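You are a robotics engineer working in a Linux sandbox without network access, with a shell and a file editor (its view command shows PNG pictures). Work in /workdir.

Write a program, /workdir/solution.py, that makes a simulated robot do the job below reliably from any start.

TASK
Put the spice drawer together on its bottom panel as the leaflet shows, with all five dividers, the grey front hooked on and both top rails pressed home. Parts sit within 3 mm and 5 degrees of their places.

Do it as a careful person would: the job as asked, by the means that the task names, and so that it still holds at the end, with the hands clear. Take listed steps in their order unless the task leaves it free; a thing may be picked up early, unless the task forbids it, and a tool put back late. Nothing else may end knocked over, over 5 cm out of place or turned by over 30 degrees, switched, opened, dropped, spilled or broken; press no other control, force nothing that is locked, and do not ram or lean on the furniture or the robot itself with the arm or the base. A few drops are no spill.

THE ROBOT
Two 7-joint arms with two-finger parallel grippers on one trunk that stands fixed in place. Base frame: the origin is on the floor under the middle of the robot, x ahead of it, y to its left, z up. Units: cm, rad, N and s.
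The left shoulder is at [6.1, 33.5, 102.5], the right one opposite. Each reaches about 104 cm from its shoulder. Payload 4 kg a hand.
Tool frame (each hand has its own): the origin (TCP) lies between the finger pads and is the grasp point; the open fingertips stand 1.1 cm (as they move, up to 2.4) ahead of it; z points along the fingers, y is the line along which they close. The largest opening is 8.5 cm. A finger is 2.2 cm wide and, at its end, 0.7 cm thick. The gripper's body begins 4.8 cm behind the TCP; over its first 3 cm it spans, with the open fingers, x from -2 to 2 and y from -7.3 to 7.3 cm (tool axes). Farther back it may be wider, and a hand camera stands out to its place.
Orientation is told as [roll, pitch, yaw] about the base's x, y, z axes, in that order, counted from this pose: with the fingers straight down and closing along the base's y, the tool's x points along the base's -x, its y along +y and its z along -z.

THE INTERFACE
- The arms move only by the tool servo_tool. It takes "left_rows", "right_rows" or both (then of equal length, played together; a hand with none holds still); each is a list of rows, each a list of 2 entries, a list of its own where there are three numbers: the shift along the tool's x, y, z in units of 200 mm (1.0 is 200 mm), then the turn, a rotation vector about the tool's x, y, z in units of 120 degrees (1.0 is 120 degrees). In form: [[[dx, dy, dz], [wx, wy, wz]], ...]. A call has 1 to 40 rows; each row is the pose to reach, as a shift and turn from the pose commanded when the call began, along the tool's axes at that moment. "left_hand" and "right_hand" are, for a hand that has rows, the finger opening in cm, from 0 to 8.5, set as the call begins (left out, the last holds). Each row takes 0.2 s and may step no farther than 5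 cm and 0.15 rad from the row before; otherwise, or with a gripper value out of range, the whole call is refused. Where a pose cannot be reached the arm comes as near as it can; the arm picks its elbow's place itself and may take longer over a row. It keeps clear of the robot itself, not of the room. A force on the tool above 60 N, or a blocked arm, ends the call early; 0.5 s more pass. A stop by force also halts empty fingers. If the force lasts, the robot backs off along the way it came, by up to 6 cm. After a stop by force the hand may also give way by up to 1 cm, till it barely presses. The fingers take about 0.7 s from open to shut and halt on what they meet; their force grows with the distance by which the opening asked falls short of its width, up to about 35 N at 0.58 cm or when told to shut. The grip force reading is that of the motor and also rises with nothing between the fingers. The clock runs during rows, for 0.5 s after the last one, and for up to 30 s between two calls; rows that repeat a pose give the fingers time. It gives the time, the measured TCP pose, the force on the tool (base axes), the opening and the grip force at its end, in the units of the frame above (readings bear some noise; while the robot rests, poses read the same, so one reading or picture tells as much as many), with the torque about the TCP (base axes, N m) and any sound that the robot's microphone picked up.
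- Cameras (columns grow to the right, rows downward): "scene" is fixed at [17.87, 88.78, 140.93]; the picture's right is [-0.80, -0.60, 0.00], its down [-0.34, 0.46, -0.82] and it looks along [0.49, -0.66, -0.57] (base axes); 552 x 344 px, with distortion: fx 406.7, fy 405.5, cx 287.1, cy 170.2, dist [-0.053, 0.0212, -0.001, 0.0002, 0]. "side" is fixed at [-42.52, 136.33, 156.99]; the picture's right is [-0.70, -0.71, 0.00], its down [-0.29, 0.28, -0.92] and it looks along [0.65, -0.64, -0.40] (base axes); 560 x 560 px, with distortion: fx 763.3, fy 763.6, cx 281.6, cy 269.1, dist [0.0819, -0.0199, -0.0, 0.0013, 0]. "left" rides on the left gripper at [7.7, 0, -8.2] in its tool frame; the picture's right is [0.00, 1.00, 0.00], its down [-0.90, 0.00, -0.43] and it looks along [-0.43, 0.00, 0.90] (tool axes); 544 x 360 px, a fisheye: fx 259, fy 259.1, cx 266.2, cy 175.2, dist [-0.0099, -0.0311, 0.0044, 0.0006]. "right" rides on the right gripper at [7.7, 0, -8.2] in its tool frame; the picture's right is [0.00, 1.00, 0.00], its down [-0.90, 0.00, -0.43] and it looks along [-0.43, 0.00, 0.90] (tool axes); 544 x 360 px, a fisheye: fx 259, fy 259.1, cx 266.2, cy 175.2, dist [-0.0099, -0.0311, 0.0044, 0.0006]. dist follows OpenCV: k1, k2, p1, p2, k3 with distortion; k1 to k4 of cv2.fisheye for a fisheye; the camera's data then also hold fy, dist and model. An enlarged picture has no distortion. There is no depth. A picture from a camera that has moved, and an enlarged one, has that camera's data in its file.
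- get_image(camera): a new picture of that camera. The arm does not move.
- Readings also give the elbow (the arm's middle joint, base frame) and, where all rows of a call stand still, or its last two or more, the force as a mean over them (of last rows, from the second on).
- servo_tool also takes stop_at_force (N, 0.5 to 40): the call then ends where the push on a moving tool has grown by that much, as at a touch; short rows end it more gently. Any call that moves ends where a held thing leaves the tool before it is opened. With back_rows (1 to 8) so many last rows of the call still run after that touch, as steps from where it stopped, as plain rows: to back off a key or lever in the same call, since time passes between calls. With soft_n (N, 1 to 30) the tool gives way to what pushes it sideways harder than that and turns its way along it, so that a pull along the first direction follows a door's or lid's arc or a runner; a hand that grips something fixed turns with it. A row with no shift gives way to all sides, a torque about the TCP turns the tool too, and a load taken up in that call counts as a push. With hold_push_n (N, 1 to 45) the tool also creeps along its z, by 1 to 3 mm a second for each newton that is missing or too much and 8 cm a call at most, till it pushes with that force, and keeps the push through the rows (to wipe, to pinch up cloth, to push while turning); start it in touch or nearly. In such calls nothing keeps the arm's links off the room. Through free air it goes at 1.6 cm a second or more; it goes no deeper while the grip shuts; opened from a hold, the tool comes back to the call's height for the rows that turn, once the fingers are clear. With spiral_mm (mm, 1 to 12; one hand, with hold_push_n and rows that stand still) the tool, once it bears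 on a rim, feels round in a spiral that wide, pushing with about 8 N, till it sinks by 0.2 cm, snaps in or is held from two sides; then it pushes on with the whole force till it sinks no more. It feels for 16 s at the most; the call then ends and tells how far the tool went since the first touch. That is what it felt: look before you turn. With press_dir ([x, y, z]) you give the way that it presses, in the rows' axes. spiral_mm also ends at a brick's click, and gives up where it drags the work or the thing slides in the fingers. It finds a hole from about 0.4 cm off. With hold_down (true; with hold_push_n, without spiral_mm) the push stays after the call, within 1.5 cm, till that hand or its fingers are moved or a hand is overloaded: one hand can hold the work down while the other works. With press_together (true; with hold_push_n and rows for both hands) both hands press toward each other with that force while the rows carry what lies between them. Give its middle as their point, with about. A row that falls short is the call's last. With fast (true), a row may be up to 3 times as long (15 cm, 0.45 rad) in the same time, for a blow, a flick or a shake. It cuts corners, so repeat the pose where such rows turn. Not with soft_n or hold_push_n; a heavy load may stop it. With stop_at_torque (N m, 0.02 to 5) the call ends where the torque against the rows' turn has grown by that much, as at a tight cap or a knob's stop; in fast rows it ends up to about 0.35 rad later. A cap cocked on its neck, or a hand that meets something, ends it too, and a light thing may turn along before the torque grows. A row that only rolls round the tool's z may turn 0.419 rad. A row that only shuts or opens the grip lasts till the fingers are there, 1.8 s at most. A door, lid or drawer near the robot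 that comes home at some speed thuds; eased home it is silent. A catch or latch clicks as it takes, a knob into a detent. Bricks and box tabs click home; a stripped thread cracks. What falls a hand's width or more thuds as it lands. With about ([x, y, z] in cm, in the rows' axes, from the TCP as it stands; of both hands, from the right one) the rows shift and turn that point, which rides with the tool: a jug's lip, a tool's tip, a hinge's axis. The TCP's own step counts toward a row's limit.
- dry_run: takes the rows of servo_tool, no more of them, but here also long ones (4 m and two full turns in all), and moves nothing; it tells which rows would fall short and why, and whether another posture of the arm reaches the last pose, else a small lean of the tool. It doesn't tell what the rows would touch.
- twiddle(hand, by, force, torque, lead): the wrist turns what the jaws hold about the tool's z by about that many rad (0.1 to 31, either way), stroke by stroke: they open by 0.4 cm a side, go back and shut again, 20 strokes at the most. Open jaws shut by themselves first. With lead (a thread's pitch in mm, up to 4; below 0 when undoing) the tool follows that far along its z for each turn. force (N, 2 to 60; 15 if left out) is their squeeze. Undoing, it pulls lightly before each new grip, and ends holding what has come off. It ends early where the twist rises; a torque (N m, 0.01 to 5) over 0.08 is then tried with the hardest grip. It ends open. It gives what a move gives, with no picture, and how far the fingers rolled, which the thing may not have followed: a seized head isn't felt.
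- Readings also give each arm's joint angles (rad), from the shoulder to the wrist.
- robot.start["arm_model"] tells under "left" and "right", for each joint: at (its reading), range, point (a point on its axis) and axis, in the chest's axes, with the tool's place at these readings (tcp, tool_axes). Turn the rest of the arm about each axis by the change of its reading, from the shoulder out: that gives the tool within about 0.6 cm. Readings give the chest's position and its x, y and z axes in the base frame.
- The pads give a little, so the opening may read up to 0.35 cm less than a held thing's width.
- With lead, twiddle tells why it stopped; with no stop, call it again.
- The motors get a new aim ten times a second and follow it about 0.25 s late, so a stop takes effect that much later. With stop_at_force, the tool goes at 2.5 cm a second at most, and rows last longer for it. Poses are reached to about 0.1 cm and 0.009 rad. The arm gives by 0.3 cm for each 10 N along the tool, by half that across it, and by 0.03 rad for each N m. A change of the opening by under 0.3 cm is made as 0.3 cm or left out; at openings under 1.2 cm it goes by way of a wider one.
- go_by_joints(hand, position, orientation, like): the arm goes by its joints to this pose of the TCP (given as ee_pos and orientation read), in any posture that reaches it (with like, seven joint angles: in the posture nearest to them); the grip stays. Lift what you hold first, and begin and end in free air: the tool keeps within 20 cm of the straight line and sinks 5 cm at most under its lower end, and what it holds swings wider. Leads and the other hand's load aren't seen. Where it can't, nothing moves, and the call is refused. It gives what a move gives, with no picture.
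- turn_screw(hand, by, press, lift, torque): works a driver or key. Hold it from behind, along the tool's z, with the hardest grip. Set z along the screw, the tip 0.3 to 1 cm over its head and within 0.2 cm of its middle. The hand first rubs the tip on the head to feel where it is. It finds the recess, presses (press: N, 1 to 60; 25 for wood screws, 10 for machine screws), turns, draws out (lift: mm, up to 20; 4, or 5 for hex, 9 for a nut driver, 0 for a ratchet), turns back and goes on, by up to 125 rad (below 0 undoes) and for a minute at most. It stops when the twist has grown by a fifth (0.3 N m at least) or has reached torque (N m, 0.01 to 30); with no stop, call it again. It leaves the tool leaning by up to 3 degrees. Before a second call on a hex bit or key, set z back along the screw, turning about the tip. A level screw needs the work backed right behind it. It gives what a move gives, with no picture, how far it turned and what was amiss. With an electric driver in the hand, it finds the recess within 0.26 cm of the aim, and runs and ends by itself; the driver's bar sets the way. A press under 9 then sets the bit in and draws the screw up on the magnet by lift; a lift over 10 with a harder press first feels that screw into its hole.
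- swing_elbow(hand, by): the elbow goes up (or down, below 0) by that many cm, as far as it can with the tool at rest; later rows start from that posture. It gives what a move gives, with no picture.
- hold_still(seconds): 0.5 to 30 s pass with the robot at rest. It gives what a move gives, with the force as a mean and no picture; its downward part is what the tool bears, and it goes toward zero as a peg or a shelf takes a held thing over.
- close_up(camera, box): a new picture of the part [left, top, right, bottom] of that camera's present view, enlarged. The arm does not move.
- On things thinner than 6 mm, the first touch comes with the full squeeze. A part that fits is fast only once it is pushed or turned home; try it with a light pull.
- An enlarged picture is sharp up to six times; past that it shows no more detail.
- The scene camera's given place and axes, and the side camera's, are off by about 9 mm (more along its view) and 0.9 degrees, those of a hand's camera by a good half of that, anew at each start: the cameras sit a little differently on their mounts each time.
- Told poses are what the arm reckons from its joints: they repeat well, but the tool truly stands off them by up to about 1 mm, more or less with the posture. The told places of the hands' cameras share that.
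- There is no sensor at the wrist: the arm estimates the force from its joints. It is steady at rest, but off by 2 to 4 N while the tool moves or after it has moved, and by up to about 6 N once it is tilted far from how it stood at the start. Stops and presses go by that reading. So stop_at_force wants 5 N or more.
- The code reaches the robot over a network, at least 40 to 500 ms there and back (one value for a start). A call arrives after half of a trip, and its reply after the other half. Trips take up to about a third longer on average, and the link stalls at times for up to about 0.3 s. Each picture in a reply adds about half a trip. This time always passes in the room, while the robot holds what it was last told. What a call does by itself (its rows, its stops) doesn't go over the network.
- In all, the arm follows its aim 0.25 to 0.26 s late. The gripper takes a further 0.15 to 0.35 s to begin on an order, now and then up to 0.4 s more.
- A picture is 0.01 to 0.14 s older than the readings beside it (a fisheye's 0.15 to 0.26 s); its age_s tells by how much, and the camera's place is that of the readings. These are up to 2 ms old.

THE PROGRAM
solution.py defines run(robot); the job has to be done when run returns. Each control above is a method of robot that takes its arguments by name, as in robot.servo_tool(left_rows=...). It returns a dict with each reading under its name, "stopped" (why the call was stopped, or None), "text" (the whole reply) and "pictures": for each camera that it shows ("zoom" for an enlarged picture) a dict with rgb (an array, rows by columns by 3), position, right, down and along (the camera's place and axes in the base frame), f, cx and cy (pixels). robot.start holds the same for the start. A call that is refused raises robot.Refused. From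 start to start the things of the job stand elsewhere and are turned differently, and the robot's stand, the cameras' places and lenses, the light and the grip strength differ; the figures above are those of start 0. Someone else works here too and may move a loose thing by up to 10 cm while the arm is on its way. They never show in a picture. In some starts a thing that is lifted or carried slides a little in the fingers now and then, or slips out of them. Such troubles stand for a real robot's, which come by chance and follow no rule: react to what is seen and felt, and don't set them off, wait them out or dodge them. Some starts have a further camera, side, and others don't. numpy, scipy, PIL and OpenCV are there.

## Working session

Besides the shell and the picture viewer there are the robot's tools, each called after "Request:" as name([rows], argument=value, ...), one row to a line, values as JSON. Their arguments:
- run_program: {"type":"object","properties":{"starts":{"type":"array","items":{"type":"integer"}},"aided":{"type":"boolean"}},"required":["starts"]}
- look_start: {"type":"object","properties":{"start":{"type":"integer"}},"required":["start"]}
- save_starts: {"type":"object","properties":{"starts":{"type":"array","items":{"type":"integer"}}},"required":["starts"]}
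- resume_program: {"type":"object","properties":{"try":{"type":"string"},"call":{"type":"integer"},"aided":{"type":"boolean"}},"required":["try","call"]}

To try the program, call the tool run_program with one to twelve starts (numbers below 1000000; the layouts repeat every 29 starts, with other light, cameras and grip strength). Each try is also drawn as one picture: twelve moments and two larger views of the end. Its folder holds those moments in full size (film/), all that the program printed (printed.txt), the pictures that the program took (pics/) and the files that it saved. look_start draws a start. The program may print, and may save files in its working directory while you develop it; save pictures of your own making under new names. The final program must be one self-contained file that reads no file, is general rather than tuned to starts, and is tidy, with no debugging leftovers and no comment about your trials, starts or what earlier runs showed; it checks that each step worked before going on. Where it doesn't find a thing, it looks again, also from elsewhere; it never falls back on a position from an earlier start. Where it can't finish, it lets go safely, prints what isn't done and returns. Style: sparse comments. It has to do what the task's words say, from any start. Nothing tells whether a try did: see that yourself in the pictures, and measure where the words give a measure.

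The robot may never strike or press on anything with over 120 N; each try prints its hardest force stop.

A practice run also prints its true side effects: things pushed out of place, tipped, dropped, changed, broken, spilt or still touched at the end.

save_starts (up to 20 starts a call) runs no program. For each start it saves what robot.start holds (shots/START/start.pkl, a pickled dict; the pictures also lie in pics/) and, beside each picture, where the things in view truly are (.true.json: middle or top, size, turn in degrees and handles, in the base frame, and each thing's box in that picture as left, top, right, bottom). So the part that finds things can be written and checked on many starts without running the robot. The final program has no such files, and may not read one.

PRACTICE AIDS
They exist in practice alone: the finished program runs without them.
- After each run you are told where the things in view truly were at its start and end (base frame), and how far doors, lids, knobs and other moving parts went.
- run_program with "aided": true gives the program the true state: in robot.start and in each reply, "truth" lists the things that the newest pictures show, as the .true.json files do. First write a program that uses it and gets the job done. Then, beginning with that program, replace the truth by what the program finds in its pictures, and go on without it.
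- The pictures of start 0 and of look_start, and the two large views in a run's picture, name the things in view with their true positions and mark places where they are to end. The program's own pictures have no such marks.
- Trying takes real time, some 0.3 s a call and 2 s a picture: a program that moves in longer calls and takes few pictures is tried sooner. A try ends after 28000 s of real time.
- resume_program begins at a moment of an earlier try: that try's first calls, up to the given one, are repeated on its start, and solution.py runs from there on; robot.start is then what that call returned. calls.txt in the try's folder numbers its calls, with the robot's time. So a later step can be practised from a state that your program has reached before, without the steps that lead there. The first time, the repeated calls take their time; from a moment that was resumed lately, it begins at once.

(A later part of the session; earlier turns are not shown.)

```bash
cd /workdir && wc -l src/*.py dev/*.py | tail -60 && cat dev/build.sh && cat dev/dbg.py && cat dev/drop.py && cat dev/sub.py
```

```text
   187 src/c_vision.py
   253 src/d_arms.py
   222 src/e_find.py
   222 src/f_plan.py
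   631 src/g_job.py
    15 dev/aid.py
   101 dev/base.py
    14 dev/calls.py
    14 dev/d1.py
    34 dev/d2.py
    18 dev/d3.py
    13 dev/d4.py
    14 dev/d5.py
    27 dev/d6.py
    41 dev/data.py
   149 dev/dbg.py
    16 dev/drop.py
    12 dev/entries.py
    33 dev/ex1.py
    71 dev/geomfit.py
    14 dev/mont.py
    19 dev/pics.py
    31 dev/replay.py
    16 dev/slips.py
     6 dev/sub.py
    13 dev/summ.py
    11 dev/t1.py
    10 dev/t10.py
    20 dev/t11.py
     3 dev/t12.py
    25 dev/t13.py
    15 dev/t14.py
    16 dev/t15.py
    32 dev/t16.py
    28 dev/t17.py
    28 dev/t18.py
    21 dev/t19.py
    21 dev/t2.py
    29 dev/t20.py
    28 dev/t21.py
    25 dev/t22.py
     6 dev/t23.py
     9 dev/t3.py
    21 dev/t4.py
    13 dev/t5.py
    20 dev/t6.py
    22 dev/t7.py
    15 dev/t8.py
    32 dev/t9.py
    36 dev/tools.py
    93 dev/wip_fallen.py
    27 dev/x1.py
   244 dev/x2.py
   303 dev/x3.py
    22 dev/x4.py
    13 dev/x5.py
    54 dev/x6.py
    32 dev/x7.py
    18 dev/xp.py
  3663 total
#!/bin/bash
# usage: build.sh extra files...
cd /workdir
cat src/[a-z]_*.py "$@" > solution.py
python3 -c "import ast;ast.parse(open('solution.py').read())" && wc -l solution.py


# ---------------- development only ----------------
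import pickle, time, traceback, os, sys
np.set_printoptions(precision=3, suppress=True, linewidth=220, legacy='1.25')
_KIND = {'drawer bottom': 'panel', 'drawer side': 'side', 'drawer end': 'end', 'dark divider': 'dark', 'light divider': 'light', 'walnut top rail': 'rail', 'grey shaker front': 'front'}
_OUT = [sys.stdout]
def log(*a):
    print(*a, file=_OUT[0], flush=True)

def _pack(reply):
    r = dict(reply)
    r['pictures'] = {k: {**p, 'rgb': cv2.imencode('.png', np.asarray(p['rgb'], np.uint8), [cv2.IMWRITE_PNG_COMPRESSION, 1])[1]} for k, p in (reply.get('pictures') or {}).items()}
    return r

def _unpack(r):
    r = dict(r)
    r['pictures'] = {k: {**p, 'rgb': cv2.imdecode(p['rgb'], 1)} for k, p in r['pictures'].items()}
    return r

def read_log(path):
    out = []
    with open(path, 'rb') as f:
        while True:
            try: out.append(pickle.load(f))
            except (EOFError, pickle.UnpicklingError): return out

class EndOfLog(BaseException):
    pass

class Recorder:
    def __init__(self, robot, replay=None, upto=10**9, record=True):
        self.robot, self.n = robot, 0
        self.Refused = robot.Refused if robot else type('Refused', (Exception,), {})
        self.past = read_log(replay)[:upto + 1] if replay else []
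        self.start = _unpack(self.past[0][2]) if replay else robot.start
        self.file = open('log.pkl', 'wb') if record else None
        self.truth = []
        self.write('start', {}, self.start)
    def write(self, name, args, reply):
        if self.file:
            pickle.dump((name, args, _pack(reply) if isinstance(reply, dict) else reply), self.file); self.file.flush()
        if isinstance(reply, dict):
            self.t = reply.get('t', getattr(self, 't', 0))
            if reply.get('truth') and reply.get('pictures'): self.truth = reply['truth']
            heard = [l for l in reply['text'].splitlines() if l.startswith('heard') or l.startswith(('left hand', 'right hand'))]
            if heard or (reply['stopped'] and 'as much as was asked' not in reply['stopped']):
                log(f"    !! call {self.n} {name}: {reply['stopped']} {heard}")
    def __getattr__(self, name):
        def call(**args):
            self.n += 1
            if self.n < len(self.past):
                was, _, reply = self.past[self.n]
                if was != name: raise EndOfLog(f'replay diverged at {self.n}: {was} vs {name}')
                reply = _unpack(reply) if isinstance(reply, dict) else reply
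            elif self.robot is None:
                raise EndOfLog('end of log')
            else:
                try: reply = getattr(self.robot, name)(**args)
                except self.Refused as e: reply = str(e)
            self.write(name, args, reply)
            if isinstance(reply, str):
                log('    !! refused', name, reply); raise self.Refused(reply)
            return reply
        return call

def _desc(a):
    if isinstance(a, Arm): return a.hand
    if isinstance(a, Body): return f"{a.kind}@{a.T[:3, 3].round(2)}/{math.degrees(yaw_of(a.T)):.1f}"
    if isinstance(a, Move): return f"{a.arm.hand} {_desc(a.part)} -> {_desc(a.goal)} cost {a.cost:.1f} G {a.grasp[:3, 3].round(1)} tilt {math.acos(-a.grasp[2, 2]):.2f}"
    if isinstance(a, np.ndarray) and a.shape == (4, 4): return f"{a[:3, 3].round(2)}/{math.degrees(yaw_of(a)):.1f}"
    if isinstance(a, (list, tuple)): return '(' + ','.join(_desc(x) for x in a) + ')'
    if isinstance(a, View): return 'view'
    if callable(a): return a.__name__
    if isinstance(a, float): return f'{a:.3f}'
    return str(a)

def _trace(cls, name, extra=None, before=False):
    f = getattr(cls, name, None)
    if f is None: return
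    def g(self, *a, **k):
        R = self.arms[0].robot
        n0 = R.n
        head = f"{name}({', '.join(_desc(x) for x in a)})"
        if before: log(f"[{R.n} t={R.t:.0f}] {head} ...")
        try:
            r = f(self, *a, **k)
        except Trouble as e:
            log(f"  [{n0}-{R.n}] {head} RAISED {type(e).__name__}: {e}"); raise
        if not before or r is not None or extra:
            log(f"  [{n0}-{R.n}] {head} -> {_desc(r)} {extra(self, *a) if extra else ''}")
        return r
    setattr(cls, name, g)

def _true(job, kinds=None, near=None):
    out = []
    for t in job.arms[0].robot.truth:
        k = _KIND.get(t['name'])
        if k and (kinds is None or k in kinds) and (near is None or np.hypot(*(np.array(t['centre'][:2]) - near[:2])) < 2.5):
            out.append(f"{k}{t['centre']}/{t['yaw']:.0f}/t{t['tilt']}/z{t['foot_top_z']}")
    return ' '.join(out)

MM = np.array([10, 10, 10, 1000, 1000, 1000])
def _hold(job, arm, *a):
    p = arm.load
    return f"hold {(twist(inv(p.first_hold) @ arm.hold) * MM).round(1)} base {(twist(inv(job.base.prior) @ job.base.T) * MM)[[0,1,2,5]].round(1)}"
def _state(job, arm, *a):
    return f"F {arm.read('ft_force')} M {arm.read('torque')} w {arm.opening}"

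_trace(Job, 'fit_next', before=True)
_trace(Job, 'make_room', before=True)
_trace(Job, 'put_back', before=True)
_trace(Job, 'find_drawer', lambda j: f"{_desc(j.panel)} true {_true(j, ['panel'])}")
_trace(Job, 'calibrate', lambda j, a: f"{twist(inv(a.told_mount) @ a.mount.T)} {_desc(j.panel)}")
_trace(Job, 'view_of')
_trace(Job, 'plan')
_trace(Job, 'confirm', lambda j, p, v: f"{_desc(p)} {support([v], [p], j.scene):.2f} true {_true(j, [p.kind], p.T[:3, 3])}")
_trace(Job, 'take', _state)
_trace(Job, 'sight', _hold)
_trace(Job, 'settle', lambda j, a, g: (twist(inv(g) @ a.T @ a.load.chain[1].T) * MM).round(1))
_trace(Job, 'sink', lambda j, a, g, *r: f"miss {(twist(inv(g) @ a.T @ a.hold) * MM).round(1)} " + _state(j, a))
_trace(Job, 'enter', lambda j, a, s: f"miss {(twist(inv(j.target(a.load.kind, s)) @ a.T @ a.hold) * MM).round(1)} " + _state(j, a))
_trace(Job, 'slide')
_trace(Job, 'measure_hold', lambda j, a, v: f"{[round(support([x], [a.load], j.scene), 2) for x in v]} {a.load.T[:3, 3].round(2)} true {_true(j, [a.load.kind], a.load.T[:3, 3])}")
_trace(Job, 'recover')
_trace(Job, 'locate')
_trace(Job, 'push', _state)
_trace(Job, 'check', lambda j, a, p, *r: f"{(twist(inv(j.base.T @ p.seat) @ p.T) * MM).round(1)} true {_true(j, [p.kind], p.T[:3, 3])} {_true(j, ['panel'])}")
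_search = Job.search
def _logged_search(self, kinds, *a):
    had = list(self.loose)
    try: _search(self, kinds, *a)
    finally:
        if had != self.loose: log('  found', _desc([b for b in self.loose if b not in had]))
Job.search = _logged_search
_standing = standing
def standing(views, kind, *a):
    r = _standing(views, kind, *a)
    log('      cand', kind, ' '.join(f"{s:.2f}@{b.T[0,3]:.0f},{b.T[1,3]:.0f}/{math.degrees(yaw_of(b.T)):.0f}" for s, b in r[:6]))
    return r

_run = run
RESUME = None
def run(robot):
    _OUT[0] = open('trace.txt', 'w')
    R = Recorder(robot, *(RESUME or ()))
    try: _run(R)
    except Exception: log(traceback.format_exc()); print(traceback.format_exc()[-600:])
    print('calls', R.n, 't', R.t)

# development only: let parts fall in mid-carry
DROP = {'armed': None, 'at': None}
_play = Arm.play
def play(self, rows, grip=None, **o):
    if DROP['armed'] is not None and self.load and len(rows) > 6:
        k = 2 + int(DROP['armed'] * (len(rows) - 4)); DROP['armed'] = None
        load, self.load = self.load, None
        _play(self, rows[:k])
        DROP['at'] = self.T @ load.chain[1].T
        log(f"  DROP {load.kind} at {_desc(DROP['at'])} row {k}/{len(rows)}")
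        _play(self, rows[k:k + 3], THICK[load.kind] + 0.7)
        self.load = load
        return _play(self, [self.aim] * 4, 0)
    return _play(self, rows, grip, **o)
Arm.play = play
def sub(f,a,b):
    f='/workdir/src/'+f
    s=open(f).read(); assert s.count(a)==1,(f,a,s.count(a)); open(f,'w').write(s.replace(a,b))
def cut(f,a,b,new):
    f='/workdir/src/'+f
    s=open(f).read(); i=s.index(a); j=s.index(b,i) if b else len(s); open(f,'w').write(s[:i]+new+s[j:])
```

```bash
cd /workdir && cat src/a_geom.py src/b_parts.py src/d_arms.py
```

```text
"""Assembles the spice drawer. Units: cm, rad, N."""
import collections
import contextlib
import copy
import functools
import itertools
import math

import cv2
import numpy as np
from scipy.spatial.transform import Rotation

HANDS = ("left", "right")
DOWN = np.diag([-1.0, 1.0, -1.0])


def pose(p=(0, 0, 0), rotvec=(0, 0, 0)):
    T = np.eye(4)
    T[:3, :3] = cv2.Rodrigues(np.array(rotvec, float))[0]
    T[:3, 3] = p
    return T


def frame(p, R):
    T = pose(p)
    T[:3, :3] = R
    return T


def flat(x, y, z, yaw=0.0):
    return pose((x, y, z), (0, 0, yaw))


def inv(T):
    return frame(-T[:3, :3].T @ T[:3, 3], T[:3, :3].T)


def twist(T):
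    return np.r_[T[:3, 3], Rotation.from_matrix(T[:3, :3]).as_rotvec()]


def apply(T, P):
    return np.asarray(P, float) @ T[:3, :3].T + T[:3, 3]


def raised(T, dz):
    return pose((0, 0, dz)) @ T


def yaw_of(T):
    return math.atan2(T[1, 0], T[0, 0])


def unit(v):
    v = np.asarray(v, float)
    return v / np.maximum(np.linalg.norm(v, axis=-1, keepdims=True), 1e-9)


def span(x, y, z):
    return [[min(x), min(y), min(z)], [max(x), max(y), max(z)]]


class Shape:
    """A union of boxes, with points along its outer edges. Trim hides what lies behind it but gives no edges."""

    def __init__(self, boxes, trim=(), step=0.7):
        solid = np.array(boxes, float).reshape(-1, 2, 3)
        self.boxes = np.array(list(boxes) + list(trim), float)
        self.lo, self.hi = self.boxes[:, 0].min(0), self.boxes[:, 1].max(0)
        rows = []
        for a in range(3):
            b, c = (a + 1) % 3, (a + 2) % 3
            cuts = np.unique(solid[:, :, a].round(4))
            for u, v in sorted({(p[i, b], p[j, c]) for p in solid for i in (0, 1) for j in (0, 1)}):
                probe = np.zeros((len(cuts) - 1, 4, 3))
                probe[..., a] = (cuts[1:] + cuts[:-1])[:, None] / 2
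                probe[..., b] = u + np.array([-1, -1, 1, 1]) * 0.005
                probe[..., c] = v + np.array([-1, 1, -1, 1]) * 0.005
                filled = ((probe[..., None, :] > solid[:, 0]) & (probe[..., None, :] < solid[:, 1])).all(-1).any(-1)
                corner = np.where(filled.sum(1) == 1, filled.argmax(1), -1)
                for k, run in itertools.groupby(range(len(corner)), lambda i: corner[i]):
                    run = list(run)
                    start, length = cuts[run[0]], cuts[run[-1] + 1] - cuts[run[0]]
                    if k < 0 or length < 0.3:
                        continue
                    n = max(2 if length > 0.5 else 1, round(length / step))
                    for i in range(n):
                        row = np.zeros((4, 3))
                        row[0, [a, b, c]] = start + 0.06 + (length - 0.12) * (i + 0.5) / n, u, v
                        row[1, a] = (length - 0.12) / n
                        row[2, b] = 1 if k < 2 else -1
                        row[3, c] = 1 if k % 2 == 0 else -1
                        rows.append(row)
        rows = np.array(rows).reshape(-1, 4, 3)
        self.points, self.along, self.normals = rows[:, 0], rows[:, 1], rows[:, 2:]

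    def hits(self, origin, points):
        """Which of the sight lines from origin to the points pass through the shape."""
        with np.errstate(divide="ignore", invalid="ignore"):
            k = 1 / (points - origin + 1e-12)

        def through(boxes, k):
            t0, t1 = (boxes[:, 0] - origin) * k[:, None], (boxes[:, 1] - origin) * k[:, None]
            near, far = np.minimum(t0, t1).max(-1), np.maximum(t0, t1).min(-1)
            return ((near < far) & (far > 0) & (near < 1)).any(1)

        hit = through(np.array([[self.lo, self.hi]]), k)
        hit[hit] = through(self.boxes, k[hit])
        return hit

    def distance(self, points):
        gap = np.maximum(self.boxes[:, 0] - points[:, None], points[:, None] - self.boxes[:, 1])
        return (np.linalg.norm(np.maximum(gap, 0), axis=-1) + np.minimum(gap.max(-1), 0)).min(1)


# Each part's axes: x along it, z up, origin in the middle of its underside. Grooves and hooks face +y.
SIGNS = (-1, 1)
PANEL_TOP, WALL = 1.2, 5.6
SIDE_Y, END_X, FRONT_X = 11.35, 10.9, 13.45
DARK_Y, LIGHT_X = (-3.6, 3.6), (-5.4, 0.0, 5.4)
PEG_X, HOOK_X = 8.125, 7.2
GROOVE = 0.4


def around(centre, half):
    return centre - half, centre + half


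def between(length, cuts):
    ends = [-length / 2] + [c + s * w / 2 for c, w in sorted(cuts) for s in SIGNS] + [length / 2]
    return list(zip(ends[::2], ends[1::2]))


def grooved(length, thick, grooves):
    t = thick / 2
    return [span(around(0, length / 2), (-t, t - GROOVE), (0, WALL))] + [
        span(x, (t - GROOVE, t), (0, WALL)) for x in between(length, grooves)]


def slotted(length, slots, whole, cut):
    return [span(around(0, length / 2), (-0.3, 0.3), whole)] + [
        span(x, (-0.3, 0.3), cut) for x in between(length, [(c, 0.7) for c in slots])]


SHAPES = {
    "panel": Shape([span((-12.5, 12.5), (-12, 12), (0, PANEL_TOP))] + [
        span(around(a * PEG_X, 1.09), around(b * SIDE_Y, 0.28), (PANEL_TOP, 2.36)) for a in SIGNS for b in SIGNS]),
    "side": Shape(grooved(24.96, 1.3, [(x, 0.7) for x in LIGHT_X] + [(s * END_X, 1.3) for s in SIGNS]),
                  [span(around(s * PEG_X, 0.3), (-0.3, 0.3), (WALL, 6.4)) for s in SIGNS]),
    "end": Shape(grooved(22.1, 1.2, [(y, 0.7) for y in DARK_Y])),
    "dark": Shape(slotted(21.3, LIGHT_X, (0, 2.45), (2.45, 5))),
    "light": Shape(slotted(22.1, DARK_Y, (2.55, 5), (0, 2.55))),
    "rail": Shape([span((-12.48, 12.48), (-0.64, 0.64), (0, 1.27))]),
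    "front": Shape([span((-12.83, 12.83), (-0.89, 0.89), (0, 8.77))] + [
        box for s in SIGNS for box in (span(around(s * HOOK_X, 0.9), (0.89, 3.44), (6.55, 6.8)),
                                       span(around(s * HOOK_X, 0.9), (3.19, 3.44), (5.2, 6.55)))],
                   [span((-5.2, 5.2), (-3.1, -2.2), (3.9, 4.9))]),
}
HEIGHT = {"panel": PANEL_TOP, "side": WALL, "end": WALL, "dark": 5.0, "light": 5.0, "rail": 1.27, "front": 8.77}
THICK = {"panel": 24.0, "side": 1.3, "end": 1.2, "dark": 0.6, "light": 0.6, "rail": 1.3, "front": 1.8}


def fingertip(opening):
    return 2.38 - 1.28 * (opening / 8.5) ** 2.2


def gripper_boxes(opening, whole=False):
    w, tip = opening / 2, fingertip(opening)
    boxes = [span((-3.9, 3.9), (-4.4, 4.4), (-15, -6.6))]
    for s in SIGNS:
        boxes += [span((-1.2, 1.2), (s * w, s * (w + 0.9)), (tip - 2, tip)),
                  span((-1.2, 1.2), (s * w, s * (w + 1.5)), (tip - 4.2, tip - 2)),
                  span((-2, 2), (s * w, s * max(w + 3.1, 4.8)), (-8, tip - 4.2))]
    if whole:
        boxes += [span((3.9, 10.5), (-3, 3), (-13, -7)), span((-4.7, 4.7), (-4.7, 4.7), (-36, -15))]
    return boxes


def gripper_shape(opening, whole=False):
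    return Shape([], gripper_boxes(opening, whole))


@functools.cache
def solid_gripper(opening):
    return Shape(gripper_boxes(opening, whole=True), step=1.0)


# Limits for the distance from shoulder to wrist.
MAX_STRETCH, EASY_STRETCH, MIN_STRETCH = 72.3, 69.0, 33.0


class Trouble(Exception):
    pass


class Slipped(Trouble):
    """The held part has slid in the fingers, or out of them."""


class Kinematics:
    def __init__(self, model, chest):
        self.rest, self.limits = np.array(model["at"]), np.array(model["range"])
        self.points, self.axes = apply(chest, model["point"]), unit(model["axis"]) @ chest[:3, :3].T
        self.tool = chest @ frame(model["tcp"], Rotation.from_matrix(np.array(model["tool_axes"]).T).as_matrix())
        self.skew = np.array([np.cross(np.eye(3), a) for a in self.axes])
        self.skew2 = self.skew @ self.skew
        self.shoulder = np.r_[self.points[0, :2], self.points[1, 2]]
        self.wrist = apply(inv(self.tool), self.points[5])

    def forward(self, q):
        """The tool's pose, and each joint's point and axis."""
        d = (q - self.rest)[:, None, None]
        turns = np.eye(3) + np.sin(d) * self.skew + (1 - np.cos(d)) * self.skew2
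        R, t, points, axes = np.eye(3), np.zeros(3), np.empty((7, 3)), np.empty((7, 3))
        for i in range(7):
            points[i], axes[i] = R @ self.points[i] + t, R @ self.axes[i]
            R = R @ turns[i]
            t = points[i] - R @ self.points[i]
        return frame(t, R) @ self.tool, points, axes

    def skeleton(self, q):
        """Points along the arm, from the shoulder to the hand's camera."""
        tool, points, _ = self.forward(q)
        joints = [self.shoulder, points[3], points[5], tool[:3, 3], apply(tool, (8, 0, -9))]
        return np.concatenate([np.linspace(a, b, 6) for a, b in zip(joints, joints[1:])])

    def stretch(self, T):
        return np.linalg.norm(apply(T, self.wrist) - self.shoulder)

    def solve(self, T, q, settle=0, margin=0.15):
        """Joint angles for T near q, or None. The first settle steps also bring the elbow up."""
        for k in range(settle + 25):
            now, points, axes = self.forward(q)
            error = np.r_[(T[:3, 3] - now[:3, 3]) / 30, cv2.Rodrigues(T[:3, :3] @ now[:3, :3].T)[0].ravel()]
            if k >= settle and np.linalg.norm(error) < 1e-3:
                return q
            J = np.r_[np.cross(axes, now[:3, 3] - points).T / 30, axes.T]
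            back = J.T @ np.linalg.inv(J @ J.T + 1e-3 * np.eye(6))
            step = back @ error
            if k < settle:
                step[2] -= 0.7 * q[2]
                step -= back @ (J @ step - error)
            q = np.clip(q + step * min(1, 0.5 / (np.abs(step).max() + 1e-9)),
                        self.limits[:, 0] + margin, self.limits[:, 1] - margin)
        return None

    def posture(self, T):
        """Elbow-up joint angles for T, or None."""
        if not MIN_STRETCH - 3 < self.stretch(T) < MAX_STRETCH:
            return None
        way = apply(T, self.wrist) - self.shoulder
        q = np.array([math.atan2(way[1], way[0]) * np.sign(self.axes[0, 2]), 0.7, 0, 1.3, 0, 0.9, 0])
        spin = inv(self.forward(q)[0]) @ T
        turn = math.atan2(spin[1, 0] - spin[0, 1], spin[0, 0] + spin[1, 1]) * (self.axes[6] @ self.tool[:3, 2])
        for wrist in (turn, turn - math.copysign(2 * math.pi, turn)):
            q[6] = np.clip(wrist, -2.8, 2.8)
            found = self.solve(T, q, settle=10)
            if found is not None:
                return found
        return None


def blend(A, B, t):
    d = twist(inv(A) @ B)
    return A @ pose(t * d[:3], t * d[3:])


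def densify(start, poses, pace, turn=0.13):
    rows = []
    for T in poses:
        d = twist(inv(start) @ T)
        n = max(1, math.ceil(max(np.linalg.norm(d[:3]) / pace, np.linalg.norm(d[3:]) / turn)))
        rows += [blend(start, T, k / n) for k in range(1, n + 1)]
        start = T
    return rows


class Arm:
    def __init__(self, robot, hand, readings):
        self.robot, self.hand, self.readings = robot, hand, readings
        start = robot.start
        chest = frame(start["chest position"], np.array(start["chest axes"]).T)
        self.kin = Kinematics(start["arm_model"][hand], chest)
        self.lens = View(start["pictures"][hand], [])
        self.told_mount = inv(frame(self.T[:3, 3], self.kin.tool[:3, :3])) @ camera_pose(start["pictures"][hand])
        self.mount = Node(self.told_mount, (0.5, 0.5, 0.5, 0.01, 0.01, 0.01))
        self.aim = self.T
        self.other, self.calibrated, self.snaps, self.bad_grasps = None, False, 0, []
        self.load, self.load_width = None, 0.0

    def read(self, name):
        return np.array(self.readings[f"{self.hand}_{name}"], float)

    @property
    def T(self):
        return frame(self.read("ee_pos"), Rotation.from_euler("xyz", self.read("orientation")).as_matrix() @ DOWN)

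    @property
    def q(self):
        return self.read("joint angles")

    @property
    def hold(self):
        """The held part's pose in the tool's axes."""
        return self.load.chain[1].T

    @property
    def opening(self):
        return float(self.read("grip_width"))

    def failed_at(self, T):
        """How often a grasp at this pose (or at each of these) went wrong."""
        return sum((np.abs(T - bad) * (1, 1, 1, 0.02)).max((-2, -1)) < 0.07 for bad in self.bad_grasps)

    def unload(self):
        """Counts the held part as left where it is now."""
        part, T, self.load = self.load, self.T @ self.hold, None
        part.chain = [Node(T)]
        return part

    def note(self, reply):
        self.readings.update(reply)
        self.snaps += any(line.startswith("heard") and "snap" in line for line in reply["text"].splitlines())
        if self.load and self.opening < self.load_width - 0.35:
            part, self.aim = self.unload(), self.T
            raise Slipped(f"the {part.kind} slipped out of the {self.hand} hand")
        return reply

    def play(self, rows, grip=None, **options):
        """Plays poses as servo rows. Returns why the arm stopped or fell short, or None."""
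        while rows:
            steps = [twist(inv(self.aim) @ T) for T in rows[:40]]
            n = next((i for i, d in enumerate(steps) if np.linalg.norm(d[3:]) > 2.8), len(steps))
            call = {self.hand + "_rows": [[list(d[:3] / 20), list(d[3:] * 1.5 / math.pi)] for d in steps[:n]]}
            if grip is not None:
                call[self.hand + "_hand"], grip = float(grip), None
            reply = self.note(self.robot.servo_tool(**call, **options))
            self.aim, rows = rows[n - 1], rows[n:]
            short = [line for line in reply["text"].splitlines() if line.startswith(self.hand + " hand")]
            if reply["stopped"] or short or "hold_push_n" in options:
                self.aim = self.T
            if reply["stopped"] or short:
                return reply["stopped"] or short[0]
        return None

    def move(self, *poses, grip=None, pace=4.0, **options):
        return self.play(densify(self.aim, poses, pace), grip, **options)

    def go(self, *poses, grip=None, pace=4.0):
        """Moves through free air, and makes sure that the tool got there."""
        for _ in range(3):
            why = self.move(*poses, grip=grip, pace=pace)
            miss = twist(inv(self.T) @ poses[-1])
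            shift, turn = np.linalg.norm(miss[:3]), np.linalg.norm(miss[3:])
            if shift < 0.12 and turn < 0.012:
                self.aim = blend(self.aim, self.T, 0.15)
                return
            if why and (shift > 2 or turn > 0.1) and (len(poses) > 1 or "left the tool" not in why):
                break
            self.aim, poses = self.T, poses[-1:]
        if shift > 0.3 or turn > 0.03:
            raise Trouble(f"the {self.hand} arm did not arrive ({why})")

    def grip(self, opening):
        self.play([self.aim] * 5, opening)

    def jump(self, T):
        """Goes to T by the joints, into the usual posture. Returns whether the robot took that."""
        q, angles = self.kin.posture(T), Rotation.from_matrix(T[:3, :3] @ DOWN).as_euler("xyz")
        try:
            self.note(self.robot.go_by_joints(hand=self.hand, position=T[:3, 3].tolist(), orientation=angles.tolist(),
                                              **({} if q is None else {"like": q.tolist()})))
        except self.robot.Refused:
            return False
        self.aim = self.T
        return True

    def drawn_in(self, T, limit=EASY_STRETCH):
        """T, shifted level toward the shoulder or away from it until the arm reaches it with ease."""
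        way = apply(T, self.kin.wrist) - self.kin.shoulder
        near, far = (math.sqrt(max(stretch**2 - way[2] ** 2, 400)) for stretch in (MIN_STRETCH, limit))
        return pose(np.r_[np.clip(np.linalg.norm(way[:2]), near, far) * unit(way[:2]) - way[:2], 0]) @ T

    def follows(self, rows):
        """The postures along the rows, if the arm can follow them from where it stands."""
        q, postures = self.q, []
        for T in rows:
            q = self.kin.solve(T, q, settle=1, margin=0.08)
            if q is None:
                return None
            postures.append(q)
        return postures

    def swing(self, A, B, long_way, lead):
        """Poses from A to B. The tool turns about the vertical one way or the other, ahead of its shift by lead."""
        spin = B[:3, :3] @ A[:3, :3].T
        yaw = math.atan2(spin[1, 0] - spin[0, 1], spin[0, 0] + spin[1, 1])
        yaw -= math.copysign(2 * math.pi, yaw) * long_way
        unturned = frame(B[:3, 3], flat(0, 0, 0, -yaw)[:3, :3] @ B[:3, :3])
        poses = []
        for t in np.linspace(0, 1, 3 + int(abs(yaw) / 0.4 + np.linalg.norm(B[:3, 3] - A[:3, 3]) / 12))[1:]:
            T = blend(A, unturned, t - lead * t * (1 - t))
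            turn = flat(0, 0, 0, yaw * (t + lead * t * (1 - t)))
            poses.append(self.drawn_in(frame(T[:3, 3], turn[:3, :3] @ T[:3, :3])))
        return poses

    def travel(self, before, after, grip=None):
        """Goes through the poses before, across in free air, and through the poses after."""
        A = before[-1] if before else self.aim
        goal, routes = self.kin.posture(after[-1]), []
        for long_way, lead in itertools.product((False, True), (0, 1, -1)):
            poses = list(before) + self.swing(A, after[0], long_way, lead) + list(after)
            postures = self.follows(densify(self.aim, poses, 8, 0.3))
            if postures and (goal is None or np.abs(postures[-1] - goal).max() < 1.5):
                return self.go(*poses, grip=grip)
            routes += [poses] * bool(postures)
        if not (routes and self.load):
            rise = 12 if self.load else 5
            self.go(*before, self.drawn_in(raised(A, rise)), grip=grip)
            if self.jump(self.drawn_in(raised(after[0], rise))):
                return self.go(*after)
        if not routes:
            raise Trouble(f"the {self.hand} arm finds no way there")
        self.go(*routes[0], grip=grip)

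    def look(self, points=None, sigma=(0,) * 6):
        """A view from the hand's camera: the whole picture, or an enlargement of the part that holds the points."""
        if points is None:
            picture = self.robot.get_image(camera=self.hand)["pictures"][self.hand]
        else:
            uv = self.lens.pixels(apply(inv(self.T @ self.mount.T), points))
            low = np.clip(uv.min(0) - 6, 0, self.lens.size - 50)
            high = np.clip(uv.max(0) + 6, low + 50, self.lens.size)
            picture = self.robot.close_up(camera=self.hand, box=[int(v) for v in (*low, *high)])["pictures"]["zoom"]
        tool = Node(camera_pose(picture) @ inv(self.told_mount), sigma)
        return View(picture, [tool, self.mount], [
            Body(gripper_shape(self.opening), [tool]),
            Body(gripper_shape(self.other.opening, whole=True), [Node(self.other.T)])])
```

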